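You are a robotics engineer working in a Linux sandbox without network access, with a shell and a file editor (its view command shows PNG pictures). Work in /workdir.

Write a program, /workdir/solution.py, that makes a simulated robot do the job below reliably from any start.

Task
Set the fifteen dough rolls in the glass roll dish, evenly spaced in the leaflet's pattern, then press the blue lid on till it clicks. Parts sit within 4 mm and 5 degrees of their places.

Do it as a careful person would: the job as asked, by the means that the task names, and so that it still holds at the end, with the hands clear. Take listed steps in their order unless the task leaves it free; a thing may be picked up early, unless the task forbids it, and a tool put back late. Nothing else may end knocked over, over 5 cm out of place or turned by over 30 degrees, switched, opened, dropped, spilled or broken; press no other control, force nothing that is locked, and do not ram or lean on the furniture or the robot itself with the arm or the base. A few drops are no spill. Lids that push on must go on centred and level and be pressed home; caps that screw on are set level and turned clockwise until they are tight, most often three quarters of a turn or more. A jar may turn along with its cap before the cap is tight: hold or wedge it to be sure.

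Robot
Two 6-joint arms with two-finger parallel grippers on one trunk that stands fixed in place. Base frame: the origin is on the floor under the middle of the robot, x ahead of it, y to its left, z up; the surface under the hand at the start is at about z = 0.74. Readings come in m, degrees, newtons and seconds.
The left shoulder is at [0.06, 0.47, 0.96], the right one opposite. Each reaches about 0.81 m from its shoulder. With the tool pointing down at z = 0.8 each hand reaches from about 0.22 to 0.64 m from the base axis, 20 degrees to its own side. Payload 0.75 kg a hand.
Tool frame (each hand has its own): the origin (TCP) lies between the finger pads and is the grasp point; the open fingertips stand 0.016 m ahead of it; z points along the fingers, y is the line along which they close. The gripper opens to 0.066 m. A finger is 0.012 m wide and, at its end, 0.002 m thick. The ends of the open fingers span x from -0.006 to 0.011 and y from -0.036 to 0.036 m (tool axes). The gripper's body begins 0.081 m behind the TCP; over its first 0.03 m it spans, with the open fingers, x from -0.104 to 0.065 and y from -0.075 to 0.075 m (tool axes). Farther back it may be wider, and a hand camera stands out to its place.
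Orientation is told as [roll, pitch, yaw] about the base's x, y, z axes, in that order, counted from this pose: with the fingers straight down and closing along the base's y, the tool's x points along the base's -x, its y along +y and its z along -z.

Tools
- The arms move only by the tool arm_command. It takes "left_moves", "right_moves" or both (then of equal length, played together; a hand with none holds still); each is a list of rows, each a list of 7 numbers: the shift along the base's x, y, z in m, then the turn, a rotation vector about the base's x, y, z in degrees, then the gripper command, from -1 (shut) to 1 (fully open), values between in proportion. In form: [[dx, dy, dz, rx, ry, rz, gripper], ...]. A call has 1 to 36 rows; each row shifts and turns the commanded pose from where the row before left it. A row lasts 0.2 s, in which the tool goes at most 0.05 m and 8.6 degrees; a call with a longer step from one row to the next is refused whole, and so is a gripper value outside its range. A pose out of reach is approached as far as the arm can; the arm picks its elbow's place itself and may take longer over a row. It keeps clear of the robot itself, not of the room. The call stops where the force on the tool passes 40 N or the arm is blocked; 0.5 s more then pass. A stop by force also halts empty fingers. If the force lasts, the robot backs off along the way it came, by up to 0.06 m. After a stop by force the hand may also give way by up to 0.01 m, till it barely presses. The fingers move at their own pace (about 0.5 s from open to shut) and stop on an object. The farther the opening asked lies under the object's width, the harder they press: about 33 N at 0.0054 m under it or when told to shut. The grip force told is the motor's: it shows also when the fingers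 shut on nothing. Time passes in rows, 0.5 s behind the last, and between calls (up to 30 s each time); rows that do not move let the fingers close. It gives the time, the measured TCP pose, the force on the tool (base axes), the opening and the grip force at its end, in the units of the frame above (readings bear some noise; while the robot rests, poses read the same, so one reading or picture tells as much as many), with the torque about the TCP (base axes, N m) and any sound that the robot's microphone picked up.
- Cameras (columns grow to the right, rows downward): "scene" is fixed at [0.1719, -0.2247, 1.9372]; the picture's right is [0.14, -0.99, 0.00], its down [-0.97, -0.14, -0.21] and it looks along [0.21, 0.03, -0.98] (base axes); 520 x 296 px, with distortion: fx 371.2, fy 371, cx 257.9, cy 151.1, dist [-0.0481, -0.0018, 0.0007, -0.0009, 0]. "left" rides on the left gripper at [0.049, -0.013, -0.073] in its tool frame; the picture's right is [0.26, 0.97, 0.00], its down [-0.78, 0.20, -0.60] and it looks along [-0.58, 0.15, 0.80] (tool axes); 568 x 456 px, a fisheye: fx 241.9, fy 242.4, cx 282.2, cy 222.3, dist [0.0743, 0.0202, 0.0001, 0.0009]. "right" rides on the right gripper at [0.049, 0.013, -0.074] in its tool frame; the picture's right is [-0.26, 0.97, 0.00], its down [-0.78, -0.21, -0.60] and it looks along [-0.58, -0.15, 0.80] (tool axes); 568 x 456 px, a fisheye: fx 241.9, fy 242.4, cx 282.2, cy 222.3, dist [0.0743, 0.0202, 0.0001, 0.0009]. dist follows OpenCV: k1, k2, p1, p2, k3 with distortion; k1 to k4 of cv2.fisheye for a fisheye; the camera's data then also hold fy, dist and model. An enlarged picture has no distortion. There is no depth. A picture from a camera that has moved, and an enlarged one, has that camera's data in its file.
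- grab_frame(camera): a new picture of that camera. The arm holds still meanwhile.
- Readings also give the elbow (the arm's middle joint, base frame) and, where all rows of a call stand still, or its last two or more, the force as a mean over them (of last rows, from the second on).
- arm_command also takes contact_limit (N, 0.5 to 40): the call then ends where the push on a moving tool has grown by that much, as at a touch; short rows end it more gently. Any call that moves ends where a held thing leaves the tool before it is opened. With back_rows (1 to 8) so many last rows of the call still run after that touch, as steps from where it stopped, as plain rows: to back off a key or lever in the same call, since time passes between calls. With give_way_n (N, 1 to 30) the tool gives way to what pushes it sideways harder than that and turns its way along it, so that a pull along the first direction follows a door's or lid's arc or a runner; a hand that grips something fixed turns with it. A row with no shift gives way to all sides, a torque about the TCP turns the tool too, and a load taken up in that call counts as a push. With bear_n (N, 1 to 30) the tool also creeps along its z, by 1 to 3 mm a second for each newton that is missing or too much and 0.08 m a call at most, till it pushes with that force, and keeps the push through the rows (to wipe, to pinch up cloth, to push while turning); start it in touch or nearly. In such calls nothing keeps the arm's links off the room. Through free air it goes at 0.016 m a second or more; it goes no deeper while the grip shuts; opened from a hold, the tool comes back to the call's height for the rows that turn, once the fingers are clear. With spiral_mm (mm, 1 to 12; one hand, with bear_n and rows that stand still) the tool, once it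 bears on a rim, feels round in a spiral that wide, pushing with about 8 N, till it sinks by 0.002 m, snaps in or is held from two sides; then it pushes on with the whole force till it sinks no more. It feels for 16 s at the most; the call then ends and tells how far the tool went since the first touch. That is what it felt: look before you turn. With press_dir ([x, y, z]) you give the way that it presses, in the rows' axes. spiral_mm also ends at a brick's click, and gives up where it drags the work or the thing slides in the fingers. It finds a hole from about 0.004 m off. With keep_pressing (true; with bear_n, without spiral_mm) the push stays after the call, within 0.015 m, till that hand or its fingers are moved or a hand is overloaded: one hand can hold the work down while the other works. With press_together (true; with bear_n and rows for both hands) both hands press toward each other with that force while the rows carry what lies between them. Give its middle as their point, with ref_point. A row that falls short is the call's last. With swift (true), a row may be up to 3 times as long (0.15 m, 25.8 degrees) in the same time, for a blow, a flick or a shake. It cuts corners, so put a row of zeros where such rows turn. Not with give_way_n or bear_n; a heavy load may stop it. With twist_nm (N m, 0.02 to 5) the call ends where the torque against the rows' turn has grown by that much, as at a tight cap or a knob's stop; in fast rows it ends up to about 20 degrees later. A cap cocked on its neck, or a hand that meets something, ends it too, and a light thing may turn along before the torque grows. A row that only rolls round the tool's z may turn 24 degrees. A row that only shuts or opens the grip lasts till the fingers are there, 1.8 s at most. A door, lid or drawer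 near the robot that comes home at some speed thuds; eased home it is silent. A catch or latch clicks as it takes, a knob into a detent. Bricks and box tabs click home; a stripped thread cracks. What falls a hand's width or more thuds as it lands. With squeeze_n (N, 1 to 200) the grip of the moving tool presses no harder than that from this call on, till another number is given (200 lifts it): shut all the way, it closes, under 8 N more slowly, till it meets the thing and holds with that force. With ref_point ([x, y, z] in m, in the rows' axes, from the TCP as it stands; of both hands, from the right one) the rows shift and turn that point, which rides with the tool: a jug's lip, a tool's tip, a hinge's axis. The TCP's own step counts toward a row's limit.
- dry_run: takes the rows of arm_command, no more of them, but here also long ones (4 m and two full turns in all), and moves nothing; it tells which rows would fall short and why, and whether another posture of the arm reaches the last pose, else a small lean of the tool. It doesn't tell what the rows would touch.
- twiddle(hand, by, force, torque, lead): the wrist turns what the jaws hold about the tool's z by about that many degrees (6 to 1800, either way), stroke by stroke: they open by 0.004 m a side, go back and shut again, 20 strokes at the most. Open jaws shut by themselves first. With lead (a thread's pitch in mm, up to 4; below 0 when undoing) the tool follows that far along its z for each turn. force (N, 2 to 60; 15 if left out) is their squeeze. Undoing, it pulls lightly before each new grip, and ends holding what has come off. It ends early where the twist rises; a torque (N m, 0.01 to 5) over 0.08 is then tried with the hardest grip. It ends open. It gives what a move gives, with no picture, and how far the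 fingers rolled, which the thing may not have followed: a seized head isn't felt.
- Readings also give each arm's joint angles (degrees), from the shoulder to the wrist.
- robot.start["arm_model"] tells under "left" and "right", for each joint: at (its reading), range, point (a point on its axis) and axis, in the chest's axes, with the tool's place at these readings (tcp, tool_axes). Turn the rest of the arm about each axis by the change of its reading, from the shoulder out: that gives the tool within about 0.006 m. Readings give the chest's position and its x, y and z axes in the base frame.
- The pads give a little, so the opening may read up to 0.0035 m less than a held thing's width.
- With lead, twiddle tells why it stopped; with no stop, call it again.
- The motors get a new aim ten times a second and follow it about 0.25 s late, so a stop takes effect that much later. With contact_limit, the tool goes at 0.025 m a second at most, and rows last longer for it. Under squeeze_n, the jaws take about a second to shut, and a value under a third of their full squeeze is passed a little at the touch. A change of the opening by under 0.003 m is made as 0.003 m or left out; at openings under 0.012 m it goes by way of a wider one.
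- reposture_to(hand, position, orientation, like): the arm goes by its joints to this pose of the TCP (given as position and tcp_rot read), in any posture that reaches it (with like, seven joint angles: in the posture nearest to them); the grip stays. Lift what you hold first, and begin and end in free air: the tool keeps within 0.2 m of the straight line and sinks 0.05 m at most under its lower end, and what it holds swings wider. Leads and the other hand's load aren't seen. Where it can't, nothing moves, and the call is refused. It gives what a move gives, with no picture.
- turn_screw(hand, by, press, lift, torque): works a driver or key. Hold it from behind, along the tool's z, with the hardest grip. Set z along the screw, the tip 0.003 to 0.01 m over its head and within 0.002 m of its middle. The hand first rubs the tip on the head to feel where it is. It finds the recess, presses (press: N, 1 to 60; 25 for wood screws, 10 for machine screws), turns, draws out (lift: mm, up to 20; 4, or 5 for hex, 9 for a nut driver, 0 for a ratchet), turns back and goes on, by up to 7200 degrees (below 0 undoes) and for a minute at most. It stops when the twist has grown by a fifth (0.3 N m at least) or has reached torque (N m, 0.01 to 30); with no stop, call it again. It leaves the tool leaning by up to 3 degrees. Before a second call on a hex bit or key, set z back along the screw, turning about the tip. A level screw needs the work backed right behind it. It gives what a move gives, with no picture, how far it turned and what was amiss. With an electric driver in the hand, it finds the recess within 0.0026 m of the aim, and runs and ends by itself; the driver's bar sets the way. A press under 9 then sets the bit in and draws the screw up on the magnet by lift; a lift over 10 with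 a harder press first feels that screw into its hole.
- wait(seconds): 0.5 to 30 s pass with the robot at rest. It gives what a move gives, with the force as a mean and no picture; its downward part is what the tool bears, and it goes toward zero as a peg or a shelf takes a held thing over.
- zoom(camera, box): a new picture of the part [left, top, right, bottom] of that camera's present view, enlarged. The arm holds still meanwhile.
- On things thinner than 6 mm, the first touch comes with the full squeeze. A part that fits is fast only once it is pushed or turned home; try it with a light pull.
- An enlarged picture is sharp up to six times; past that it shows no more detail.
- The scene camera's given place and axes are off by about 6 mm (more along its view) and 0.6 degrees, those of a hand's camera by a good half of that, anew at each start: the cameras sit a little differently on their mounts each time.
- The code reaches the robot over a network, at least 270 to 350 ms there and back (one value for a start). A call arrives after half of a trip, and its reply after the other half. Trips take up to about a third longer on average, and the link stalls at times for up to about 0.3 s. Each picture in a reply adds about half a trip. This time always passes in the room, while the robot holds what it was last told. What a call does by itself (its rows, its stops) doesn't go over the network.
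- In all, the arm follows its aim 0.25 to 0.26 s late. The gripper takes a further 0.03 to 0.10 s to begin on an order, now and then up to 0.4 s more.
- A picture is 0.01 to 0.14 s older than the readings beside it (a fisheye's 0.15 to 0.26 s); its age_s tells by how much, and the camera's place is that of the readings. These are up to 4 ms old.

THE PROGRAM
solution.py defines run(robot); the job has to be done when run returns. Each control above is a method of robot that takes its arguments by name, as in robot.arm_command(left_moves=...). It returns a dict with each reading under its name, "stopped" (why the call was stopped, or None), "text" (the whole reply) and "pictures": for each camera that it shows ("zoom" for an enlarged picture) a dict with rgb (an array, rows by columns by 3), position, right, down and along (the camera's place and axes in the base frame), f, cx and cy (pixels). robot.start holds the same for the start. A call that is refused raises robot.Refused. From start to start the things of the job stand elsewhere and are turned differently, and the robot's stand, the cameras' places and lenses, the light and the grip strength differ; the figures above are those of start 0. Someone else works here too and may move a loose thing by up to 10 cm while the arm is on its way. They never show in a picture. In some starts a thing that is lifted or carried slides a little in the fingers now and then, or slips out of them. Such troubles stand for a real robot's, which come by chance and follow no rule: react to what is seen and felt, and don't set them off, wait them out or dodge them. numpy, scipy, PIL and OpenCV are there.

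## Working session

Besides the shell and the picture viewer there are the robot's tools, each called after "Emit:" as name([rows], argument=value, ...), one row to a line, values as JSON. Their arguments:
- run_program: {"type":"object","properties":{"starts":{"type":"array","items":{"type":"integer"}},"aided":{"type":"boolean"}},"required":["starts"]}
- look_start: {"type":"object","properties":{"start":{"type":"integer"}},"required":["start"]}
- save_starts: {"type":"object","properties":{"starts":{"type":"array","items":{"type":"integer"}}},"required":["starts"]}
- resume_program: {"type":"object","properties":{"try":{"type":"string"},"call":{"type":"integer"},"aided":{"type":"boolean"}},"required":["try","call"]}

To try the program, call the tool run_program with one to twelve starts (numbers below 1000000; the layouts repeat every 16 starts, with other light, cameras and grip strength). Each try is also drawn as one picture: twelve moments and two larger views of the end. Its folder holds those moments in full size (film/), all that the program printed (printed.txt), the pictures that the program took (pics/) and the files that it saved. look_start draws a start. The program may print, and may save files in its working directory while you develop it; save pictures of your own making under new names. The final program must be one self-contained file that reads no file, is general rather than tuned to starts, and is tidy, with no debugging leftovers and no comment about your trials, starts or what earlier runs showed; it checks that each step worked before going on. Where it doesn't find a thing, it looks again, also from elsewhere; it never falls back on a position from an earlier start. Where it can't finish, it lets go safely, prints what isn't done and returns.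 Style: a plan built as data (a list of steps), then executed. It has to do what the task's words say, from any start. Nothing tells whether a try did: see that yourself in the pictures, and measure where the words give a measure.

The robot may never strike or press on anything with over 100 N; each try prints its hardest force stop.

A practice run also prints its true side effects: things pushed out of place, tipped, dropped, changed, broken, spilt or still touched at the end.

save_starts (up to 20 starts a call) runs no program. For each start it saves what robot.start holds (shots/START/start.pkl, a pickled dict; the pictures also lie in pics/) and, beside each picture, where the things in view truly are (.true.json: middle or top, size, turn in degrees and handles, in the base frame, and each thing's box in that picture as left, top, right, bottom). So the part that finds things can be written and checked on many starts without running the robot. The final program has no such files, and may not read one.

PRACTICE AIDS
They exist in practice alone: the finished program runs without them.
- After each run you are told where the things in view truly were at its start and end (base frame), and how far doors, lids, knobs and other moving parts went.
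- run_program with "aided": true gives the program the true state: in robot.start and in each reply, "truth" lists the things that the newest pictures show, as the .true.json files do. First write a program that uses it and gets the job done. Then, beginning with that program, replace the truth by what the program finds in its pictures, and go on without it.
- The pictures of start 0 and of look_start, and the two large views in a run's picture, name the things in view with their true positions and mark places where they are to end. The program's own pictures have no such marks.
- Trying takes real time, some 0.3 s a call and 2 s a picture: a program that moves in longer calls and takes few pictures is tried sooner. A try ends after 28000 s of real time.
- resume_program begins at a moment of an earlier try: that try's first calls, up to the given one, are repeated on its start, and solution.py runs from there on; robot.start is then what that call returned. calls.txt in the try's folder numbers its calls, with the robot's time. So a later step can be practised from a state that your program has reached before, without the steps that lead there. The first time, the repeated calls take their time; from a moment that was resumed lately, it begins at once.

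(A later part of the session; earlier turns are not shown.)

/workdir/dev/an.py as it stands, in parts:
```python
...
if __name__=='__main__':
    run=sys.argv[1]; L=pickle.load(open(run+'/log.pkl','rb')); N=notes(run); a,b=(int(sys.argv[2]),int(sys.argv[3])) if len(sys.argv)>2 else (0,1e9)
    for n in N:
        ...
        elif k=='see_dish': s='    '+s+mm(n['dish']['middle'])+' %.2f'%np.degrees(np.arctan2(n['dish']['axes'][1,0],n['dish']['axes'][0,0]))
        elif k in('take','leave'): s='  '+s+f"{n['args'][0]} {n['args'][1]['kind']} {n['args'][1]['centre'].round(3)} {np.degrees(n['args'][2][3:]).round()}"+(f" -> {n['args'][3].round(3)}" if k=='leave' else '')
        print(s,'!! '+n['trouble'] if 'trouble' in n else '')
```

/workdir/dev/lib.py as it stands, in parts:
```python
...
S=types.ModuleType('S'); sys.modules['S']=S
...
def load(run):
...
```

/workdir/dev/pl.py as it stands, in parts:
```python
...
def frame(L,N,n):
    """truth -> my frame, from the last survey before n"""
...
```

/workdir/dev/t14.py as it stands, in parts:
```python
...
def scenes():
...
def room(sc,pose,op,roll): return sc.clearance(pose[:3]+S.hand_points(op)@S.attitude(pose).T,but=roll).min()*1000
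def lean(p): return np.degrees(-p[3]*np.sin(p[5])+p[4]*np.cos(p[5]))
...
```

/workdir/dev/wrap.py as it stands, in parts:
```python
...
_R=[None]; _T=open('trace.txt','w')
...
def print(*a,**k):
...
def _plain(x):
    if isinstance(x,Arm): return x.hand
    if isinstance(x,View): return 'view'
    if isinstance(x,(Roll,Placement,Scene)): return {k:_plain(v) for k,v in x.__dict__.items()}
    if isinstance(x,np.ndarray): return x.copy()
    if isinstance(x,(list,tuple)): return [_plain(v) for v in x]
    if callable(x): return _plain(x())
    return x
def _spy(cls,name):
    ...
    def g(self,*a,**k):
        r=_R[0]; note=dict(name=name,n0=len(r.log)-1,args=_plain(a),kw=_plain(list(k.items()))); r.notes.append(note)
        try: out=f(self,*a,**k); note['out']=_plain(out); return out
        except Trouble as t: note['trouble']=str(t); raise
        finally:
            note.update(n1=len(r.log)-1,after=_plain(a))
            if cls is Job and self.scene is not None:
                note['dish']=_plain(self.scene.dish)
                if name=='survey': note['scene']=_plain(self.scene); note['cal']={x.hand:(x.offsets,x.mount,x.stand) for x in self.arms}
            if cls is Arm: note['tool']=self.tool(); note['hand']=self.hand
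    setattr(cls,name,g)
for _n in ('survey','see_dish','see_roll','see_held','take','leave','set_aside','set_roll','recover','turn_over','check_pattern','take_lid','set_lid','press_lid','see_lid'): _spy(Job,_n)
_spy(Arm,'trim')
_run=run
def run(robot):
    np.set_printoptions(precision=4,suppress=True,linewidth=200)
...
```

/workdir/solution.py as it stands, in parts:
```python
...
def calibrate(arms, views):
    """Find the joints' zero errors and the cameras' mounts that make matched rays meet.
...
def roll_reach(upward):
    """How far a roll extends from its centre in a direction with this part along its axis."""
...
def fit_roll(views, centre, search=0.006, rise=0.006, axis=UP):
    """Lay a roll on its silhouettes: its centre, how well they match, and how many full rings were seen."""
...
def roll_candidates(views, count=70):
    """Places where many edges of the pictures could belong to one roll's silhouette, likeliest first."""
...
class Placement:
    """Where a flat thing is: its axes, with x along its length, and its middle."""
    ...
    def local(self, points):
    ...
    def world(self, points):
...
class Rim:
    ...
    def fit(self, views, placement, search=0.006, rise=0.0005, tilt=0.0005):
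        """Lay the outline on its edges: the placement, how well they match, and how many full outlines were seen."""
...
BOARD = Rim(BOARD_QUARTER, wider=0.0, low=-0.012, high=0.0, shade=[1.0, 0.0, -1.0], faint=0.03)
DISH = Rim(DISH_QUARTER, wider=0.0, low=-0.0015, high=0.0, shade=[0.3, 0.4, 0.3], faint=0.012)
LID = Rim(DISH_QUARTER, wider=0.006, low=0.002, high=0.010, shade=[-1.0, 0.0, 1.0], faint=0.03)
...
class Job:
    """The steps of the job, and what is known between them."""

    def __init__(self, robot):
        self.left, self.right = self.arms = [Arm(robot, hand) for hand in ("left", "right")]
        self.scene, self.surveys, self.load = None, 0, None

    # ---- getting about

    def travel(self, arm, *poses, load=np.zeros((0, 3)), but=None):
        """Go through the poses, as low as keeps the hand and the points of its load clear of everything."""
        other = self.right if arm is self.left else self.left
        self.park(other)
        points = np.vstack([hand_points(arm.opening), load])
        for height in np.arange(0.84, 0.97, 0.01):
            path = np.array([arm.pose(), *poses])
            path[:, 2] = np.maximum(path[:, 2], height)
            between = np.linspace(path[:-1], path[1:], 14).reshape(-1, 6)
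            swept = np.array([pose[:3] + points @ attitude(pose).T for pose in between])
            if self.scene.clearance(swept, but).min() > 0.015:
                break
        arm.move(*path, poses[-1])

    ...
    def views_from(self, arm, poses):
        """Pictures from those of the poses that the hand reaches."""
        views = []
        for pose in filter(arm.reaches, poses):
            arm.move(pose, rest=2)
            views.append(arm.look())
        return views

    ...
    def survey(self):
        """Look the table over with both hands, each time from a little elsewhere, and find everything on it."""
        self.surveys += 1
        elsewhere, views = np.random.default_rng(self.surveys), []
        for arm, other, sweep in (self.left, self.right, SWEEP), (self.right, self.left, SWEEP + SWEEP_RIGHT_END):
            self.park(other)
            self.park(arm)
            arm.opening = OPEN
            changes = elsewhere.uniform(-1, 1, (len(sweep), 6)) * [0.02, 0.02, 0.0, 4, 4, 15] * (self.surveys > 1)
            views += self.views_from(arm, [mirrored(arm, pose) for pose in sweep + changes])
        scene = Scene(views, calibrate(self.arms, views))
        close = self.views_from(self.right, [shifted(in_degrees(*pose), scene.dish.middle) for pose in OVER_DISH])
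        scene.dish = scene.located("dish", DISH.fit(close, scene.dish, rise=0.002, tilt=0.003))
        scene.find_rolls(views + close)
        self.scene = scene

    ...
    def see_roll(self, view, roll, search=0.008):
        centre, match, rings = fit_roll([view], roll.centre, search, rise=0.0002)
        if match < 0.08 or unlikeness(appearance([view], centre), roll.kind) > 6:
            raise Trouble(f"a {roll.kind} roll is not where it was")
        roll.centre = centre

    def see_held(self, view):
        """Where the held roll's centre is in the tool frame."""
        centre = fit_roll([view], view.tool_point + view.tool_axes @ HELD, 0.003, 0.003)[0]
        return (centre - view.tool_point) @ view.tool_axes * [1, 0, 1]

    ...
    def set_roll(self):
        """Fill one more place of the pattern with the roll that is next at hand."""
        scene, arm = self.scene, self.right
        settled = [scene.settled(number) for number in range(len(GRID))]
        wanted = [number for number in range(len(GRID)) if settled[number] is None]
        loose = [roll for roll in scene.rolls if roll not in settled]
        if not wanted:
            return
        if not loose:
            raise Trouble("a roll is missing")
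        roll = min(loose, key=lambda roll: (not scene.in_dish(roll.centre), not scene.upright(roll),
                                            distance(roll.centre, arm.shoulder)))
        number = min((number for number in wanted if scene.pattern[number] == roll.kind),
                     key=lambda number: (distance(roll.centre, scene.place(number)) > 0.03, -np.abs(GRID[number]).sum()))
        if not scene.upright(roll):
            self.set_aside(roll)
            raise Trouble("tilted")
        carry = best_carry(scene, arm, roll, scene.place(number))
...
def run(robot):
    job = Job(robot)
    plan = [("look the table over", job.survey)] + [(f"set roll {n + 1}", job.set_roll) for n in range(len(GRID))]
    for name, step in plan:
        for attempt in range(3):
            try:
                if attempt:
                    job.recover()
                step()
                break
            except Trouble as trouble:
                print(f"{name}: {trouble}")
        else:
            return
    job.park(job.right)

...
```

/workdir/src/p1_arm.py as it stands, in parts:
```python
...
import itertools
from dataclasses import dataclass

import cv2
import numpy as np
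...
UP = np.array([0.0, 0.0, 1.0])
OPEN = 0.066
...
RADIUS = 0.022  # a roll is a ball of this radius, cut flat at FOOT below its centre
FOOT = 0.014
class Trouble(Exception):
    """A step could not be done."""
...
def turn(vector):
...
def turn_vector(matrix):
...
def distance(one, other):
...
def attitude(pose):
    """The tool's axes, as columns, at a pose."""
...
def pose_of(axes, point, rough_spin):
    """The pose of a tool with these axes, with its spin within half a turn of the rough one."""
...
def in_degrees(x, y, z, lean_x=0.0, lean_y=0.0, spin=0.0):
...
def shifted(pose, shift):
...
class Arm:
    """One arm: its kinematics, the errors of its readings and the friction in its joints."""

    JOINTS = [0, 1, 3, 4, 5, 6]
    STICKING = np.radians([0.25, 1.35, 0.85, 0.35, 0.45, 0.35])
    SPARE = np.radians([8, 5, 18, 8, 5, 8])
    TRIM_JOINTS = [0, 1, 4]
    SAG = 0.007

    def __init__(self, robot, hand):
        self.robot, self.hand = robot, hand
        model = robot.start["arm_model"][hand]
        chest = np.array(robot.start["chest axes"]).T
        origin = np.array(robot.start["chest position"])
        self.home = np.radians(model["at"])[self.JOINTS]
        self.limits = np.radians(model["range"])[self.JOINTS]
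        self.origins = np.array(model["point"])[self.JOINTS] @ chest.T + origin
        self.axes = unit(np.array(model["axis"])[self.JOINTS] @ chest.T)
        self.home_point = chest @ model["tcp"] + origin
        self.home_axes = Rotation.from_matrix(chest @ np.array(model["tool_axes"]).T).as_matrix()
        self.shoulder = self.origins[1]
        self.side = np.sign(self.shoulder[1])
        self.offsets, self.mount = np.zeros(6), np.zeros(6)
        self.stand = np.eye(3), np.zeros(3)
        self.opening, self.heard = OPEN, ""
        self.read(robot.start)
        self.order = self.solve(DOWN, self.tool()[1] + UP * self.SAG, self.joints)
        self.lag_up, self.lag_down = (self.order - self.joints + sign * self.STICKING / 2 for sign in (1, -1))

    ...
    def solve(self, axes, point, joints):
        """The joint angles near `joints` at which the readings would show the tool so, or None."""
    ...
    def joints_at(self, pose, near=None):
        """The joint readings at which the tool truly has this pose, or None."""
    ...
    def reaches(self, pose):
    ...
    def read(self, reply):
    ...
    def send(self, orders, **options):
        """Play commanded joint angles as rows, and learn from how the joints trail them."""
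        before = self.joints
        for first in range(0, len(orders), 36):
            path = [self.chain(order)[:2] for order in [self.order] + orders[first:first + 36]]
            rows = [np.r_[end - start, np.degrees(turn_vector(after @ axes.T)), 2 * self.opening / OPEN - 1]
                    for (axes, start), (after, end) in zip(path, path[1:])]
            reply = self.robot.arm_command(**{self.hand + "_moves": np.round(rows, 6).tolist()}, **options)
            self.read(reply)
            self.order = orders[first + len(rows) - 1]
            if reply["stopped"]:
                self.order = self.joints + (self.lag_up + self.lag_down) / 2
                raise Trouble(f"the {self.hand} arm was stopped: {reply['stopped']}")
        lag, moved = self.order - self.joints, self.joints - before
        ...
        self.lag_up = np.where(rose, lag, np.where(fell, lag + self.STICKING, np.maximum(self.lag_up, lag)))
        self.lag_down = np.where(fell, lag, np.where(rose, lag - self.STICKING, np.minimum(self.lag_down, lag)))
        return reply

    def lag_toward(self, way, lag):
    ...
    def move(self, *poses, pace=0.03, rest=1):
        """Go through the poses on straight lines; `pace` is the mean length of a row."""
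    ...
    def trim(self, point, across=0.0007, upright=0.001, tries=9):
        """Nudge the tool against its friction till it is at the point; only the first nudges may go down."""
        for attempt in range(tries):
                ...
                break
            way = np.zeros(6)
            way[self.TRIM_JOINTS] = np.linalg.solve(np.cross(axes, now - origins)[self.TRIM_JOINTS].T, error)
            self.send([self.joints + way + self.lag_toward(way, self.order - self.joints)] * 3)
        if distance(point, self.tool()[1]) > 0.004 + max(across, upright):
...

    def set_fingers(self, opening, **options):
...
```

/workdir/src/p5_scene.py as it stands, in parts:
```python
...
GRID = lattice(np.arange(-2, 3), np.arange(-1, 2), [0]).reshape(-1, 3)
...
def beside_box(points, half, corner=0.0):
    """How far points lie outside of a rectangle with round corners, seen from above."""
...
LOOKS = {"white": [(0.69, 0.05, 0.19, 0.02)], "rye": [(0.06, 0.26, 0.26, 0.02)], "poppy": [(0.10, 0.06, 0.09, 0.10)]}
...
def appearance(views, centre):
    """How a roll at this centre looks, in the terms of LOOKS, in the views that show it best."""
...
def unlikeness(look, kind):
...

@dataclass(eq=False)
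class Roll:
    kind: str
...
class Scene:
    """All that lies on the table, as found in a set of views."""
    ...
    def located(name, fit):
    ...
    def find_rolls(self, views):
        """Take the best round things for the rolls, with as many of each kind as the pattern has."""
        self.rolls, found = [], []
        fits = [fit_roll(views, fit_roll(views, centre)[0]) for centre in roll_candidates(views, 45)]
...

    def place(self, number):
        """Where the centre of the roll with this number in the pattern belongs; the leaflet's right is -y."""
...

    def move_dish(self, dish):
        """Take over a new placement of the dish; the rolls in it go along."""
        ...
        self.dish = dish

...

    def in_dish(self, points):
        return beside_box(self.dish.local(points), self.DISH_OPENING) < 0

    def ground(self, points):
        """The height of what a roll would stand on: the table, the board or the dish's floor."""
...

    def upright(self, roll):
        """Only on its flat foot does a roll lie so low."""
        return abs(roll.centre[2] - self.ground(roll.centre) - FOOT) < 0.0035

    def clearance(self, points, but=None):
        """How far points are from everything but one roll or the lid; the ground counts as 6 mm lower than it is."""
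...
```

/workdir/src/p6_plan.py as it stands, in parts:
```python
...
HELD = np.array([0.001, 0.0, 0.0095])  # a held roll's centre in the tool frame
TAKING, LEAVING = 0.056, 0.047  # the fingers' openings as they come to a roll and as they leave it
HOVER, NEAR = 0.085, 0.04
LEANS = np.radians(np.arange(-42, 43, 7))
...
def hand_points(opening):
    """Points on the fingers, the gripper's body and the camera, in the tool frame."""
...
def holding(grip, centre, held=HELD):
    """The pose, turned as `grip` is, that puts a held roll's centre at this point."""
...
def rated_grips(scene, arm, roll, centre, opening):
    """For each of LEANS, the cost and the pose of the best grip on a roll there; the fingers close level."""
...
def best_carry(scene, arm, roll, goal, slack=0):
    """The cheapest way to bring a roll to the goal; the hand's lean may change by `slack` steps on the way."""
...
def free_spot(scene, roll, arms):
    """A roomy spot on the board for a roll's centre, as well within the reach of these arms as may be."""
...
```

```bash
cd /workdir; python3 - <<'E'
s=open('src/p1_arm.py').read()
s=s.replace("""    TRIM_JOINTS = [0, 1, 4]
""","""    BY_WRIST, BY_ELBOW = [0, 1, 4], [0, 1, 2]  # the joints that make small corrections
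""")
s=s.replace("""        self.opening, self.heard = OPEN, ""
""","""        self.opening, self.load, self.heard = OPEN, None, ""
""")
s=s.replace("""            way = np.zeros(6)
            way[self.TRIM_JOINTS] = np.linalg.solve(np.cross(axes, now - origins)[self.TRIM_JOINTS].T, error)
""","""            way, levers = np.zeros(6), np.cross(axes, now - origins)
            by_wrist = 2.5 * abs(np.linalg.det(levers[self.BY_WRIST])) > abs(np.linalg.det(levers[self.BY_ELBOW]))
            joints = self.BY_WRIST if by_wrist else self.BY_ELBOW
            way[joints] = np.linalg.solve(levers[joints].T, error)
            way /= max(1.0, np.abs(way).max() / np.radians(2))
""")
s=s.replace("""            reply = self.robot.arm_command(**{self.hand + "_moves": np.round(rows, 6).tolist()}, **options)
""","""            try:
                reply = self.robot.arm_command(**{self.hand + "_moves": np.round(rows, 6).tolist()}, **options)
            except self.robot.Refused as refusal:
                raise Trouble(f"a move of the {self.hand} arm was refused: {refusal}") from None
""")
s=s.replace("""        self.lag_down = np.where(fell, lag, np.where(rose, lag - self.STICKING, np.minimum(self.lag_down, lag)))
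        return reply
""","""        self.lag_down = np.where(fell, lag, np.where(rose, lag - self.STICKING, np.minimum(self.lag_down, lag)))
""")
open('src/p1_arm.py','w').write(s)

s=open('src/p5_scene.py').read()
old=s[s.index("        self.rolls, found = [], []"):s.index("    def place(self, number):")]
new='''        self.rolls, found, costs = [], [], []
        fits = [fit_roll(views, fit_roll(views, centre)[0]) for centre in roll_candidates(views, 45)]
        for centre, match, rings in sorted(fits, key=lambda fit: -fit[1] * min(fit[2], 3)):
            if match > 0.12 and rings > 1 and self.clearance(centre) > 0.014 and all(
                    distance(centre, other) > 0.035 for other in found):
                look = appearance(views, centre)
                unlike = np.array([unlikeness(look, kind) for kind in self.pattern])
                if not self.upright(centre):  # the underside of a roll does not tell its kind
                    unlike = unlike.min() + 0.05 * unlike
                found.append(centre)
                costs.append(np.minimum(unlike - 10 * match, 4))
        for row, column in zip(*linear_sum_assignment(np.reshape(costs, (-1, len(self.pattern))))):
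            if costs[row][column] < 4:
                self.rolls.append(Roll(self.pattern[column], found[row]))

'''
s=s.replace(old,new)
old=s[s.index("    def move_dish(self, dish):"):s.index("    def in_dish(self, points):")]
new='''    def off_place(self, roll, number):
        return distance(roll.centre[:2], self.place(number)[:2])

    def settled(self):
        """The rolls that sit as they should, by their numbers in the pattern."""
        return {number: roll for number, kind in enumerate(self.pattern) for roll in self.rolls
                if roll.kind == kind and self.upright(roll.centre) and self.off_place(roll, number) < self.TOLERANCE}

    def vacant(self, roll):
        """The numbers of the places for this roll's kind at which no other roll is in the way."""
        return [number for number, kind in enumerate(self.pattern) if kind == roll.kind
                and all(self.off_place(other, number) > 0.048 for other in self.rolls if other is not roll)]

'''
s=s.replace(old,new)
s=s.replace('''    def upright(self, roll):
        """Only on its flat foot does a roll lie so low."""
        return abs(roll.centre[2] - self.ground(roll.centre) - FOOT) < 0.0035
''','''    def upright(self, centre):
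        """Only on its flat foot does a roll have its centre so low."""
        return abs(centre[2] - self.ground(centre) - FOOT) < 0.0035

    def lies_free(self, roll):
        """Whether a roll has nothing to lean on, so that it must be either upright or upside down."""
        by_the_board = -0.012 < beside_box(self.board.local(roll.centre), BOARD.half) < 0.026
        return not by_the_board and self.clearance(roll.centre + UP * 0.006, but=roll) > 0.027
''')
open('src/p5_scene.py','w').write(s)
E
cat > src/p7_job.py <<'E'


# --------------------------------------------------------------------- job

# Poses of the left hand, in metres and degrees; the right hand's are their mirror images.
PARK = (0.32, 0.5, 1.0, 0, 0, 0)
SWEEP = [(0.34, 0.20, 1.00, 0, 20, 0), (0.30, 0.30, 0.93, -20, -15, -30), (0.43, 0.28, 0.95, -15, 0, -55),
         (0.47, 0.22, 0.98, 10, -18, 10), (0.44, 0.12, 0.91, -10, -15, -20), (0.33, 0.08, 0.94, 15, 0, 35),
         (0.36, 0.12, 0.97, -15, 10, -90), (0.31, 0.15, 0.96, 0, 8, -130), (0.40, 0.34, 1.00, -5, 18, -15)]
SWEEP_RIGHT_END = [(0.42, 0.42, 0.97, 0, -15, -15), (0.44, 0.60, 1.02, 0, 15, 15), (0.44, 0.68, 1.00, 0, 10, -60)]
BEFORE_GIVING, GIVING = (0.39, 0.15, 0.93, 0, 0, 0), (0.39, 0.01, 0.93, -90, 0, 0)
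BEFORE_RECEIVING, RECEIVING = (0.39, 0.22, 0.95, 0, 0, 90), (0.39, 0.01, 0.93, -90, 0, 90)
# Poses of the right hand from the middle of the dish's rim.
OVER_DISH = [(0.03, 0.10, 0.12, 0, 15, 0), (0.0, 0.05, 0.11, 0, 0, 100), (0.0, -0.05, 0.11, 0, 0, -80),
             (0.03, -0.10, 0.12, 0, 15, 0)]
ROLL_GRIP, LID_GRIP = 3, 200
FIN = np.array([0.0, 0.0, 0.05])  # where the lid is held, in its own frame
LID_SEAT = -0.010  # the height of the closed lid's skirt over the dish's rim
LID_TURNING_X = 0.41
DROP = 0.001


def mirrored(arm, pose):
    return in_degrees(*np.multiply(pose, [1, arm.side, 1, arm.side, 1, arm.side]))


class Job:
    """The steps of the job, and what is known between them."""

    def __init__(self, robot):
        self.left, self.right = self.arms = [Arm(robot, hand) for hand in ("left", "right")]
        self.scene, self.surveys, self.lid_in_hand = None, 0, None

    # ---- getting about

    def other(self, arm):
        return self.right if arm is self.left else self.left

    def travel(self, arm, *poses, load=np.zeros((0, 3))):
        """Go through the poses, as low as keeps the hand and the points of its load clear of everything."""
        self.park(self.other(arm))
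        points = np.vstack([hand_points(arm.opening), load])
        for height in np.arange(0.84, 0.97, 0.01):
            path = np.array([arm.pose(), *poses])
            path[:, 2] = np.maximum(path[:, 2], height)
            between = np.linspace(path[:-1], path[1:], 14).reshape(-1, 6)
            swept = np.array([pose[:3] + points @ attitude(pose).T for pose in between])
            if self.scene.clearance(swept, but=arm.load).min() > 0.015:
                break
        arm.move(*path, poses[-1])

    @staticmethod
    def park(arm):
        """Draw the hand back, upward or, if it lies level, along its fingers, and take it off to its side."""
        pose, parked = arm.pose(), mirrored(arm, PARK)
        if distance(pose[:3], parked[:3]) > 0.03:
            fingers = attitude(pose)[:, 2]
            back = shifted(pose, UP * max(0.9 - pose[2], 0) - 0.07 * fingers * (fingers[2] > -0.5))
            arm.move(*[back][:arm.joints_at(back, arm.joints) is not None], parked)

    @staticmethod
    def views_from(arm, poses):
        """Pictures from those of the poses that the hand reaches."""
        views = []
        for pose in filter(arm.reaches, poses):
            arm.move(pose, rest=2)
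            views.append(arm.look())
        return views

    # ---- looking

    def survey(self):
        """Look the table over with both hands, each time from a little elsewhere, and find everything on it."""
        self.surveys += 1
        elsewhere, views = np.random.default_rng(self.surveys), []
        for arm, sweep in (self.left, SWEEP), (self.right, SWEEP + SWEEP_RIGHT_END):
            self.park(self.other(arm))
            self.park(arm)
            arm.opening = OPEN
            changes = elsewhere.uniform(-1, 1, (len(sweep), 6)) * [0.02, 0.02, 0.0, 4, 4, 15] * (self.surveys > 1)
            views += self.views_from(arm, [mirrored(arm, pose) for pose in sweep + changes])
        scene = Scene(views, calibrate(self.arms, views))
        scene.find_rolls(views + self.look_over_dish(scene))
        self.scene = scene

    def look_over_dish(self, scene):
        views = self.views_from(self.right, [shifted(in_degrees(*pose), scene.dish.middle) for pose in OVER_DISH])
        scene.dish = scene.located("dish", DISH.fit(views, scene.dish, rise=0.002, tilt=0.003))
        return views

    def see_dish(self, view):
        """Make sure that the dish is where it was."""
        return DISH.fit([view], self.scene.dish)

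    def see_roll(self, view, roll, search=0.008, rise=0.0002, axis=UP):
        centre, match, rings = fit_roll([view], roll.centre, search, rise, axis)
        if match < 0.06 or not truly_there(centre):
            raise Trouble(f"a {roll.kind} roll is not where it was")
        roll.centre = centre

    def see_held(self, view):
        """Where the held roll's centre is in the tool frame."""
        self.check_hold(view.arm)
        centre = fit_roll([view], view.tool_point + view.tool_axes @ HELD, 0.003, 0.003)[0]
        centre = view.position + (centre - view.position) * 0.984
        return (centre - view.tool_point) @ view.tool_axes * [1, 0, 1]

    def see_lid(self, views, lid, **freedom):
        return self.scene.located("lid", LID.fit(views, lid, **freedom))

    # ---- handling a roll

    @staticmethod
    def holds(arm):
        return 0.03 < arm.width < 0.047 if isinstance(arm.load, Roll) else 0.01 < arm.width < 0.02

    def check_hold(self, arm):
        if not self.holds(arm):
            raise Trouble(f"the {arm.hand} hand has lost its hold")

    def close_in(self, arm, roll, grip, away=UP, rise=0.0002):
        """From HOVER away, come up to a roll, looking twice on the way, and grip it gently."""
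        self.see_roll(arm.look(), roll, max(0.008, rise), rise, away)
        pose = holding(grip, roll.centre + away * NEAR)
        arm.move(pose, pace=0.015)
        arm.trim(pose[:3], across=0.002, upright=0.004)
        self.see_roll(arm.look(), roll, 0.005, rise / 2, away)
        pose = holding(grip, roll.centre)
        arm.move(shifted(pose, away * 0.002), pace=0.012)
        arm.trim(pose[:3], across=0.0015, upright=0.0015)
        arm.load = roll
        arm.set_fingers(0.0, squeeze_n=ROLL_GRIP)
        self.check_hold(arm)

    def take(self, arm, roll, grip):
        if self.scene.upright(roll.centre):
            roll.centre[2] = self.scene.ground(roll.centre) + FOOT
        arm.opening = TAKING
        self.travel(arm, holding(grip, roll.centre + UP * HOVER))
        self.close_in(arm, roll, grip)
        arm.move(holding(grip, roll.centre + UP * HOVER), pace=0.015)
        self.check_hold(arm)

    def leave(self, arm, grip, goal, drop=DROP):
        """Lower the held roll till its centre is `drop` above the goal, and let it go."""
        self.travel(arm, holding(grip, goal + UP * HOVER))
        view, precise = arm.look(), self.scene.in_dish(goal)
        held = self.see_held(view)
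        if precise:
            self.see_dish(view)
        for height, across, upright in (NEAR, 0.0015, 0.004), (drop, 0.0007 if precise else 0.002, 0.001):
            pose = holding(grip, goal + UP * height, held)
            arm.move(shifted(pose, UP * 0.002), pace=0.012)
            arm.trim(pose[:3], across, upright)
        if precise:
            arm.trim(holding(grip, goal + UP * drop, self.see_held(arm.look()))[:3], upright=0.002)
        self.check_hold(arm)
        arm.load.centre, arm.load = goal.copy(), None
        arm.set_fingers(arm.width + 0.009)
        arm.move(shifted(pose, UP * HOVER), pace=0.015)

    def put_on_board(self, arm):
        """Set the held roll down on a free spot of the board, however it lies in the fingers."""
        spot = free_spot(self.scene, arm.load, [arm, self.right])
        fingers = attitude(arm.pose())[:, 2]
        if fingers[2] > -0.5:
            arm.move(mirrored(arm, BEFORE_RECEIVING))
        cost, grip = level_grip(self.scene, arm, arm.load, spot, LEAVING)
        if cost == np.inf:
            raise Trouble(f"the {arm.hand} hand finds no room on the board")
        self.leave(arm, grip, spot, RADIUS - FOOT)

    def turn_over(self, roll):
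        """Pass an upside-down roll from hand to hand, so that it comes down on its foot; say if that was done."""
        grips = {arm: level_grip(self.scene, arm, roll, roll.centre, TAKING) for arm in self.arms}
        giver = min(grips, key=lambda arm: grips[arm][0])
        receiver = self.other(giver)
        if grips[giver][0] == np.inf:
            return False
        self.take(giver, roll, grips[giver][1])
        self.travel(giver, mirrored(giver, BEFORE_GIVING))
        giver.move(mirrored(giver, GIVING), rest=2)
        self.check_hold(giver)
        axes, point = giver.tool()
        grip, roll.centre = mirrored(receiver, RECEIVING), point + axes @ HELD
        away, receiver.opening = -attitude(grip)[:, 2], OPEN
        receiver.move(mirrored(receiver, BEFORE_RECEIVING), holding(grip, roll.centre + away * HOVER), rest=2)
        self.close_in(receiver, roll, grip, away, rise=0.012)
        giver.load = None
        giver.set_fingers(OPEN)
        self.park(giver)
        self.put_on_board(receiver)
        return True

    def set_aside(self, roll):
        """Bring a roll to a free spot on the board, where the right hand gets at it well; say if that was done."""
        spots = {arm: free_spot(self.scene, roll, [arm, self.right]) for arm in self.arms}
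        carry = min((best_carry(self.scene, arm, roll, spots[arm], slack=3) for arm in self.arms),
                    key=lambda carry: carry.cost)
        if carry.cost == np.inf:
            return False
        upright = self.scene.upright(roll.centre)
        self.take(carry.arm, roll, carry.take)
        lowest = roll_reach(-np.cos(carry.tilt)) if upright else RADIUS
        self.leave(carry.arm, carry.leave, spots[carry.arm], lowest - FOOT + DROP)
        return True

    def carry_to_place(self, roll, limit):
        """Bring a roll to a vacant place of its kind, if that costs less than the limit; say if that was done."""
        scene, arm = self.scene, self.right
        for number in sorted(scene.vacant(roll), key=lambda number: (scene.off_place(roll, number) > 0.03,
                                                                     -np.abs(GRID[number]).sum())):
            carry = best_carry(scene, arm, roll, scene.place(number))
            if carry.cost < limit:
                self.take(arm, roll, carry.take)
                self.leave(arm, carry.leave, scene.place(number))
                self.see_roll(arm.look(), roll)
                return True
        return False

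    def advance(self, roll):
        """Do for this roll what it needs next; say if there was a way."""
        if not self.scene.upright(roll.centre):
            if not (self.scene.lies_free(roll) and self.turn_over(roll) or self.set_aside(roll)):
                return False
            self.survey()
            return True
        if self.carry_to_place(roll, 30 if self.scene.in_dish(roll.centre) else 9):
            return True
        if not self.set_aside(roll):
            return False
        self.carry_to_place(roll, np.inf)
        return True

    # ---- the steps of the plan

    def set_rolls(self, count):
        """Set rolls, those next at hand first, till so many places of the pattern are filled."""
        scene = self.scene
        for _ in range(MOVES_PER_STEP):
            scene = self.scene
            settled = scene.settled().values()
            if len(settled) >= count:
                return
            loose = sorted((roll for roll in scene.rolls if roll not in settled), key=lambda roll: (
                not scene.in_dish(roll.centre), scene.upright(roll.centre), distance(roll.centre, self.right.shoulder)))
            if not any(self.advance(roll) for roll in loose):
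                raise Trouble("neither hand gets at the rolls that are left" if loose else "a roll is missing")
        raise Trouble("the rolls do not come to rest at their places")

    def check_pattern(self):
        """Measure all rolls in the dish from several sides, and set anew those that are off."""
        for _ in range(4):
            self.park(self.left)
            self.travel(self.right, shifted(in_degrees(*OVER_DISH[0]), self.scene.dish.middle))
            views = self.look_over_dish(self.scene)
            for roll in self.scene.rolls:
                roll.centre, match, _ = fit_roll(views, roll.centre)
                look = appearance(views, roll.centre)
                if match < 0.1 or min(LOOKS, key=lambda kind: unlikeness(look, kind)) != roll.kind:
                    raise Trouble(f"a {roll.kind} roll is not at its place")
            if len(self.scene.settled()) == len(GRID):
                return
            self.set_rolls(len(GRID))
        raise Trouble("the rolls do not stay at their places")

    def take_lid(self):
        """Grip the lid by its fin, lift it a little and see how it sits in the hand."""
        scene, arm = self.scene, self.right
        arm.opening = 0.05
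        grip = lid_grip(arm, scene.lid, FIN)
        self.travel(arm, shifted(grip, UP * HOVER))
        for height in NEAR, 0.0:
            scene.lid = self.see_lid([arm.look()], scene.lid)
            grip = lid_grip(arm, scene.lid, FIN)
            arm.move(shifted(grip, UP * (height + 0.002)), pace=0.012)
            arm.trim(grip[:3] + UP * height, across=0.001, upright=0.0015)
        arm.load = scene.lid
        arm.set_fingers(0.0, squeeze_n=LID_GRIP)
        self.check_hold(arm)
        axes, point = arm.tool()
        self.lid_in_hand = Placement(axes.T @ scene.lid.axes, (scene.lid.middle - point) @ axes)
        arm.move(shifted(grip, UP * 0.012), pace=0.006)
        self.see_held_lid()

    def see_held_lid(self):
        arm = self.right
        self.check_hold(arm)
        tool = Placement(*arm.tool())
        lid = Placement(tool.axes @ self.lid_in_hand.axes, tool.world(self.lid_in_hand.middle))
        lid = self.see_lid([arm.look()], lid, rise=0.003, tilt=0.02)
        self.lid_in_hand = Placement(tool.axes.T @ lid.axes, tool.local(lid.middle))

    def holding_lid(self, lid):
        """The pose nearest the present one that gives the held lid this placement, either way round."""
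        spin = self.right.pose()[5]
        poses = []
        for half_turn in 0.0, np.pi:
            axes = lid.axes @ turn(UP * half_turn) @ self.lid_in_hand.axes.T
            poses.append(pose_of(axes, lid.middle - axes @ self.lid_in_hand.middle, spin))
        return min(poses, key=lambda pose: abs(pose[5] - spin) + abs(pose[5] - np.pi / 4) / 2)

    def carry_lid(self, goal):
        """Bring the lid to rest at the goal; it turns in the open, between the robot's stand and the leaflet."""
        arm, start = self.right, self.right.pose()
        end = shifted(self.holding_lid(goal), UP * 0.03)
        turning = np.array([start, end])
        turning[:, :3] = LID_TURNING_X, min(start[1], end[1]), min(start[2], end[2])
        outline = self.lid_in_hand.world(np.vstack([LID.points * scale for scale in (1, 0.5)]))
        self.travel(arm, *turning, end, load=outline)
        self.see_held_lid()
        pose = self.holding_lid(goal)
        for height in 0.016, 0.012:
            arm.move(shifted(pose, UP * (height + 0.002)), pace=0.006)
            arm.trim(pose[:3] + UP * height)
        arm.move(pose, pace=0.004, rest=3)

    def set_lid(self):
        """Lay the lid on the dish, centred and level."""
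        arm, dish = self.right, self.scene.dish
        seat = Placement(dish.axes, dish.world(UP * LID_SEAT))
        arm.heard = ""
        self.carry_lid(seat)
        self.check_hold(arm)
        if arm.tool()[1][2] > self.holding_lid(seat)[2] + 0.007:
            raise Trouble("the lid does not go over the dish's rim")

    def press_lid(self):
        """Press on the lid's fin, harder each time, till it clicks, and let it go."""
        arm = self.right
        for force in 14, 22, 30:
            if "snap" not in arm.heard:
                arm.send([arm.order] * 10, bear_n=force)
        if "snap" not in arm.heard:
            raise Trouble("the lid does not click")
        self.let_go(arm)

    @staticmethod
    def let_go(arm):
        arm.load = None
        arm.set_fingers(min(arm.width + 0.03, OPEN))
        arm.move(shifted(arm.pose(), UP * HOVER), pace=0.015)

    def check_lid(self):
        """See that the lid sits home on the dish, and take the hands away."""
        scene = self.scene
        views = self.views_from(self.right, [shifted(in_degrees(*pose), scene.dish.middle + UP * 0.05) for pose in OVER_DISH])
        lid = self.see_lid(views, Placement(scene.dish.axes, scene.dish.world(UP * LID_SEAT)), rise=0.003, tilt=0.02)
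        print("lid", scene.dish.local(lid.middle), np.degrees(turn_vector(scene.dish.axes.T @ lid.axes)))
        self.park(self.right)

    # ---- after a trouble

    def put_down(self):
        """Set down whatever is still held: a roll on the board, the lid where it was."""
        for arm in self.arms:
            if arm.load is None:
                continue
            if not self.holds(arm) or arm.load is self.other(arm).load and self.holds(self.other(arm)):
                arm.load = None
                arm.set_fingers(TAKING)
            elif isinstance(arm.load, Roll):
                self.park(self.other(arm))
                self.put_on_board(arm)
            else:
                arm.move(shifted(arm.pose(), UP * 0.015), pace=0.005)
                self.carry_lid(self.scene.lid)
                self.let_go(arm)


MOVES_PER_STEP = 25
TROUBLES = 10


def run(robot):
    job = Job(robot)
    plan = [("look the table over", job.survey),
            *((f"set roll {count}", partial(job.set_rolls, count)) for count in range(1, len(GRID) + 1)),
            ("check the pattern", job.check_pattern),
            ("take the lid", job.take_lid),
            ("lay the lid on the dish", job.set_lid),
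            ("press the lid home", job.press_lid),
            ("check the lid", job.check_lid)]
    for _ in range(TROUBLES):
        try:
            for name, step in [("put down what is held", job.put_down)] + plan:
                step()
            return
        except Trouble as trouble:
            print(f"{name}: {trouble}")
E
python3 - <<'E'
s=open('/workdir/src/p1_arm.py').read()
s=s.replace("from dataclasses import dataclass\n","from dataclasses import dataclass\nfrom functools import partial\n")
open('/workdir/src/p1_arm.py','w').write(s)
s=open('/workdir/src/p6_plan.py').read()
s=s.replace('''@dataclass
class Carry:''','''def level_grip(scene, arm, roll, centre, opening):
    """The cost and the pose of the best grip on a roll there with the hand all but straight down."""
    rated = zip(LEANS, rated_grips(scene, arm, roll, centre, opening))
    return min((grip for lean, grip in rated if abs(lean) < np.radians(15)), key=lambda grip: grip[0])


def lid_grip(arm, lid, point):
    """The pose that takes the lid at this point of its own frame, with the fingers across its fin."""
    spin = (lid.yaw + np.radians(60)) % np.pi - np.radians(60)
    return np.r_[lid.world(point), 0.0, 0.0, spin]


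@dataclass
class Carry:''')
open('/workdir/src/p6_plan.py','w').write(s)
s=open('/workdir/dev/wrap.py').read()
s=s.replace("'set_aside','set_roll','recover','turn_over','check_pattern','take_lid','set_lid','press_lid','see_lid')","'set_aside','carry_to_place','put_down','put_on_board','turn_over','check_pattern','take_lid','set_lid','press_lid','see_lid','check_lid','close_in')")
s=s.replace("if name=='survey': note['scene']","if name in('survey','check_pattern'): note['scene']")
s=s.replace("    if callable(x): return _plain(x())\n","")
s=s.replace("_run=run\n","""def truly_there(c):
    return min(distance(np.array(t['centre'])[:2],c[:2]) for t in _R[0].truth if 'dough' in t['name'])<0.02 or c[2]>0.85
_run=run
""")
open('/workdir/dev/wrap.py','w').write(s)
s=open('/workdir/dev/an.py').read()
s=s.replace("elif k in('take','leave'): s='  '+s+f\"{n['args'][0]} {n['args'][1]['kind']} {n['args'][1]['centre'].round(3)} {np.degrees(n['args'][2][3:]).round()}\"+(f\" -> {n['args'][3].round(3)}\" if k=='leave' else '')",
"elif k=='take': s='  '+s+f\"{n['args'][0]} {n['args'][1]['kind']} {n['args'][1]['centre'].round(3)} {np.degrees(n['args'][2][3:]).round()}\"\n        elif k=='leave': s='  '+s+f\"{n['args'][0]} {np.degrees(n['args'][1][3:]).round()} -> {n['args'][2].round(3)}\"")
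s=s.replace("        print(s,'!! '","        if '-s' in sys.argv and s.startswith('   ') and 'trouble' not in n: continue\n        print(s,'!! '").replace("if len(sys.argv)>2 else","if len(sys.argv)>3 else")
open('/workdir/dev/an.py','w').write(s)
E
cat > dev/build.sh <<'E'
#!/bin/bash
cd /workdir; cat src/p*.py "$@" dev/wrap.py > solution.py; python3 -m py_compile solution.py && python3 -m pyflakes solution.py 2>/dev/null | head
E
chmod +x dev/build.sh; dev/build.sh
cat > dev/dry.py <<'E'
# offline: plan all transfers on the recorded scenes
import sys,time; sys.path.insert(0,'dev')
from t14 import *
SC=scenes(); runs=sorted(glob.glob('runs/007_*'))
for sc,run in zip(SC,runs):
    if sys.argv[1:] and sys.argv[1]!='-v' and run[-2:] not in sys.argv: continue
    arms=settled(run)[1]; job=object.__new__(S.Job); job.arms=job.left,job.right=[arms['left'],arms['right']]; job.scene=sc; log=[]
    def take(arm,roll,grip): arm.load=roll; log.append('%s%s(%.2f,%.2f) %.0f/%.0fmm'%(arm.hand[0].upper(),roll.kind[0],*roll.centre[:2],lean(grip),room(sc,grip,S.TAKING,roll)))
    def leave(arm,grip,goal,drop=0): roll=arm.load; roll.centre=goal.copy(); log[-1]+='>%s %.0f/%.0fmm'%('dish' if sc.in_dish(goal) else '(%.2f,%.2f)'%tuple(goal[:2]),lean(grip),room(sc,grip,S.LEAVING,roll))
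    def turn_over(roll): roll.centre=S.free_spot(sc,roll,job.arms); log.append('TURN'); return True
    job.take,job.leave,job.turn_over=take,leave,turn_over; job.survey=job.see_dish=job.see_roll=lambda *a:None; job.right.look=job.left.look=lambda:None; t=time.time()
    try:
        for n in range(15): job.set_rolls(n+1)
    except S.Trouble as e: log.append('!! '+str(e))
    print(run[-7:],len(log),'%.0fs'%(time.time()-t),len(sc.settled()),[l for l in log if l[0] in 'T!'])
    if '-v' in sys.argv: print('   '+' | '.join(log))
E
time python3 dev/dry.py
```

```text
start32 23 18s 15 []
start33 24 19s 15 []
start34 18 9s 15 []
start37 25 19s 15 ['TURN']
start38 23 17s 15 []
start39 24 20s 15 []
start40 19 13s 15 []
start41 28 40s 14 ['!! neither hand gets at the rolls that are left']
start42 26 22s 15 []
start43 23 17s 15 []
start44 26 24s 15 []
start45 24 20s 15 []
real	4m2.097s
user	4m1.415s
sys	0m0.646s
```

Emit:
run_program(starts=[2,14,5,8], aided=true)

```text
start 2: the program ran to its end; ended at 1125 s after 527 calls; force stops 0; side effects: none; picture: runs/010_start2/film.png
truly, at the start (base frame, m): glass roll dish middle [0.366, -0.363, 0.767], turned -92.0 degrees; rye dough roll middle [0.616, 0.071, 0.758], turned 149.0 degrees; white dough roll middle [0.245, -0.082, 0.77], turned -40.0 degrees; poppy seed dough roll middle [0.616, -0.086, 0.758], turned 139.0 degrees; white dough roll middle [0.388, -0.012, 0.77], turned 81.0 degrees; rye dough roll middle [0.245, 0.064, 0.77], turned 110.0 degrees; white dough roll middle [0.583, -0.336, 0.758], turned -2.0 degrees; poppy seed dough roll middle [0.546, -0.161, 0.758], turned -80.0 degrees; rye dough roll middle [0.568, -0.236, 0.758], turned -41.0 degrees; poppy seed dough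 roll middle [0.541, -0.083, 0.77], turned -109.0 degrees; white dough roll middle [0.241, -0.007, 0.77], turned 0.0 degrees; rye dough roll middle [0.312, -0.084, 0.77], turned 50.0 degrees; white dough roll middle [0.463, 0.163, 0.758], turned 161.0 degrees; poppy seed dough roll middle [0.309, 0.155, 0.758], turned -47.0 degrees; white dough roll middle [0.425, -0.094, 0.77], turned -169.0 degrees; rye dough roll middle [0.494, -0.011, 0.77], turned 176.0 degrees
truly, at the end (base frame, m): glass roll dish middle [0.366, -0.364, 0.767], turned -92.0 degrees; rye dough roll middle [0.365, -0.364, 0.763], turned 117.0 degrees; roll dish lid middle [0.366, -0.364, 0.811], turned 89.0 degrees
[279] set roll 12: the right hand does not get to [0.31  0.151 0.763]
[526] lid [-0.0009  0.0006 -0.0106] [-0.0372 -0.2094  0.3289]
calls 528 cpu 35s

start 14: the program ran to its end; ended at 7388 s after 3126 calls; force stops 0; side effects: none; picture: runs/010_start14/film.png
truly, at the start (base frame, m): glass roll dish middle [0.361, -0.153, 0.767], turned -86.0 degrees; rye dough roll middle [0.294, 0.204, 0.77], turned 155.0 degrees; white dough roll middle [0.245, 0.118, 0.77], turned -40.0 degrees; poppy seed dough roll middle [0.536, 0.041, 0.758], turned 102.0 degrees; white dough roll middle [0.612, 0.299, 0.758], turned 31.0 degrees; rye dough roll middle [0.287, 0.347, 0.758], turned 55.0 degrees; white dough roll middle [0.456, 0.119, 0.77], turned 160.0 degrees; poppy seed dough roll middle [0.339, 0.108, 0.77], turned -70.0 degrees; rye dough roll middle [0.51, 0.364, 0.758], turned -169.0 degrees; poppy seed dough roll middle [0.631, 0.182, 0.758], turned 143.0 degrees; white dough roll middle [0.373, 0.27, 0.77], turned 169.0 degrees; rye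 dough roll middle [0.255, 0.277, 0.77], turned -75.0 degrees; white dough roll middle [0.523, 0.294, 0.77], turned -123.0 degrees; poppy seed dough roll middle [0.361, 0.342, 0.758], turned 116.0 degrees; white dough roll middle [0.623, 0.115, 0.758], turned -112.0 degrees; rye dough roll middle [0.407, 0.195, 0.77], turned 53.0 degrees
truly, at the end (base frame, m): glass roll dish middle [0.361, -0.154, 0.767], turned -86.0 degrees; rye dough roll middle [0.289, -0.042, 0.763], turned 174.0 degrees; white dough roll middle [0.352, -0.037, 0.763], turned -151.0 degrees; poppy seed dough roll middle [0.425, -0.15, 0.763], turned 9.0 degrees; white dough roll middle [0.369, -0.27, 0.763], turned 149.0 degrees; rye dough roll middle [0.432, -0.266, 0.763], turned -120.0 degrees; rye dough roll middle [0.361, -0.154, 0.763], turned 137.0 degrees; poppy seed dough roll middle [0.358, -0.095, 0.763], turned -148.0 degrees; white dough roll middle [0.42, -0.093, 0.763], turned 45.0 degrees; white dough roll middle [0.428, -0.208, 0.763], turned 71.0 degrees; poppy seed dough roll middle [0.364, -0.212, 0.763], turned -2.0 degrees; rye dough roll middle [0.417, -0.034, 0.763], turned -20.0 degrees; roll dish lid middle [0.361, -0.154, 0.811], turned 94.0 degrees; floured roll board middle [0.385, 0.19, 0.746], turned -90.0 degrees
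[1543] set roll 1: the left arm was stopped: stopped in row 2 (right hand): the held thing left the tool; the commanded pose is now the measured one
[2153] set roll 2: a poppy roll is not where it was
[3125] lid [-0.0002  0.0005 -0.0101] [ 0.2635  0.1145 -0.4499]
calls 3127 cpu 370s

start 5: the program ran to its end; ended at 3397 s after 1538 calls; force stops 0; side effects: none; picture: runs/010_start5/film.png
truly, at the start (base frame, m): glass roll dish middle [0.408, -0.213, 0.767], turned -89.0 degrees; rye dough roll middle [0.386, 0.31, 0.758], turned 16.0 degrees; white dough roll middle [0.284, 0.066, 0.77], turned -41.0 degrees; poppy seed dough roll middle [0.602, -0.097, 0.758], turned -142.0 degrees; white dough roll middle [0.427, 0.214, 0.77], turned 59.0 degrees; rye dough roll middle [0.286, 0.213, 0.77], turned 109.0 degrees; white dough roll middle [0.621, -0.201, 0.758], turned 32.0 degrees; poppy seed dough roll middle [0.355, 0.135, 0.77], turned -151.0 degrees; rye dough roll middle [0.424, 0.138, 0.77], turned -101.0 degrees; poppy seed dough roll middle [0.625, 0.129, 0.763], turned -119.0 degrees; white dough roll middle [0.379, 0.059, 0.77], turned 78.0 degrees; rye dough roll middle [0.453, 0.285, 0.758], turned -3.0 degrees; white dough roll middle [0.644, 0.208, 0.758], turned 5.0 degrees; poppy seed dough roll middle [0.319, 0.283, 0.758], turned -83.0 degrees; white dough roll middle [0.486, 0.036, 0.77], turned -109.0 degrees; rye dough roll middle [0.574, 0.322, 0.758], turned 5.0 degrees
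truly, at the end (base frame, m): glass roll dish middle [0.408, -0.213, 0.767], turned -89.0 degrees; rye dough roll middle [0.347, -0.332, 0.763], turned 90.0 degrees; white dough roll middle [0.405, -0.098, 0.763], turned -30.0 degrees; poppy seed dough roll middle [0.344, -0.214, 0.763], turned -117.0 degrees; white dough roll middle [0.345, -0.274, 0.763], turned 128.0 degrees; rye dough roll middle [0.47, -0.096, 0.763], turned 64.0 degrees; white dough roll middle [0.47, -0.154, 0.763], turned 15.0 degrees; poppy seed dough roll middle [0.409, -0.273, 0.763], turned 66.0 degrees; rye dough roll middle [0.342, -0.099, 0.763], turned -82.0 degrees; poppy seed dough roll middle [0.407, -0.156, 0.763], turned 146.0 degrees; white dough roll middle [0.343, -0.157, 0.763], turned 176.0 degrees; rye dough roll middle [0.473, -0.329, 0.763], turned -116.0 degrees; white dough roll middle [0.474, -0.271, 0.763], turned 7.0 degrees; poppy seed dough roll middle [0.472, -0.212, 0.763], turned -116.0 degrees; white dough roll middle [0.41, -0.329, 0.763], turned 80.0 degrees; rye dough roll middle [0.303, -0.045, 0.758], turned 134.0 degrees
[743] set roll 10: a white roll is not where it was
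[798] set roll 10: a rye roll is not where it was
[916] set roll 11: a rye roll is not where it was
[991] set roll 11: a rye roll is not where it was
[1046] set roll 11: a rye roll is not where it was
[1101] set roll 11: a rye roll is not where it was
[1156] set roll 11: a rye roll is not where it was
[1407] set roll 15: a roll is missing
[1483] set roll 15: a roll is missing
[1538] set roll 15: a rye roll is not where it was
calls 1539 cpu 167s

start 8: the program ran to its end; ended at 1266 s after 600 calls; force stops 0; side effects: none; picture: runs/010_start8/film.png
truly, at the start (base frame, m): glass roll dish middle [0.357, -0.36, 0.767], turned -92.0 degrees; rye dough roll middle [0.454, -0.01, 0.77], turned 91.0 degrees; white dough roll middle [0.304, -0.089, 0.77], turned 112.0 degrees; poppy seed dough roll middle [0.614, -0.056, 0.758], turned -99.0 degrees; white dough roll middle [0.356, 0.148, 0.758], turned 78.0 degrees; rye dough roll middle [0.268, 0.145, 0.758], turned 80.0 degrees; white dough roll middle [0.385, -0.096, 0.77], turned 0.0 degrees; poppy seed dough roll middle [0.379, -0.027, 0.77], turned 139.0 degrees; rye dough roll middle [0.46, 0.052, 0.77], turned 13.0 degrees; poppy seed dough roll middle [0.456, -0.097, 0.77], turned -30.0 degrees; white dough roll middle [0.241, -0.007, 0.77], turned 0.0 degrees; rye dough roll middle [0.553, -0.197, 0.758], turned 42.0 degrees; white dough roll middle [0.527, 0.146, 0.758], turned -108.0 degrees; poppy seed dough roll middle [0.343, 0.073, 0.77], turned -151.0 degrees; white dough roll middle [0.445, 0.157, 0.758], turned -146.0 degrees; rye dough roll middle [0.603, 0.057, 0.758], turned 79.0 degrees
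truly, at the end (base frame, m): glass roll dish middle [0.357, -0.36, 0.767], turned -92.0 degrees; white dough roll middle [0.361, -0.245, 0.763], turned 132.0 degrees; white dough roll middle [0.295, -0.3, 0.763], turned -43.0 degrees; poppy seed dough roll middle [0.292, -0.357, 0.763], turned 123.0 degrees; rye dough roll middle [0.358, -0.359, 0.763], turned -130.0 degrees; poppy seed dough roll middle [0.359, -0.301, 0.763], turned -25.0 degrees; white dough roll middle [0.422, -0.305, 0.763], turned -164.0 degrees; rye dough roll middle [0.296, -0.243, 0.763], turned 96.0 degrees; poppy seed dough roll middle [0.42, -0.361, 0.763], turned 94.0 degrees; rye dough roll middle [0.425, -0.247, 0.763], turned 15.0 degrees; roll dish lid middle [0.357, -0.36, 0.811], turned 88.0 degrees
[487] press the lid home: the lid does not click
[599] lid [-0.0001  0.0009 -0.01  ] [-0.035   0.07    0.2461]
calls 601 cpu 40s
```

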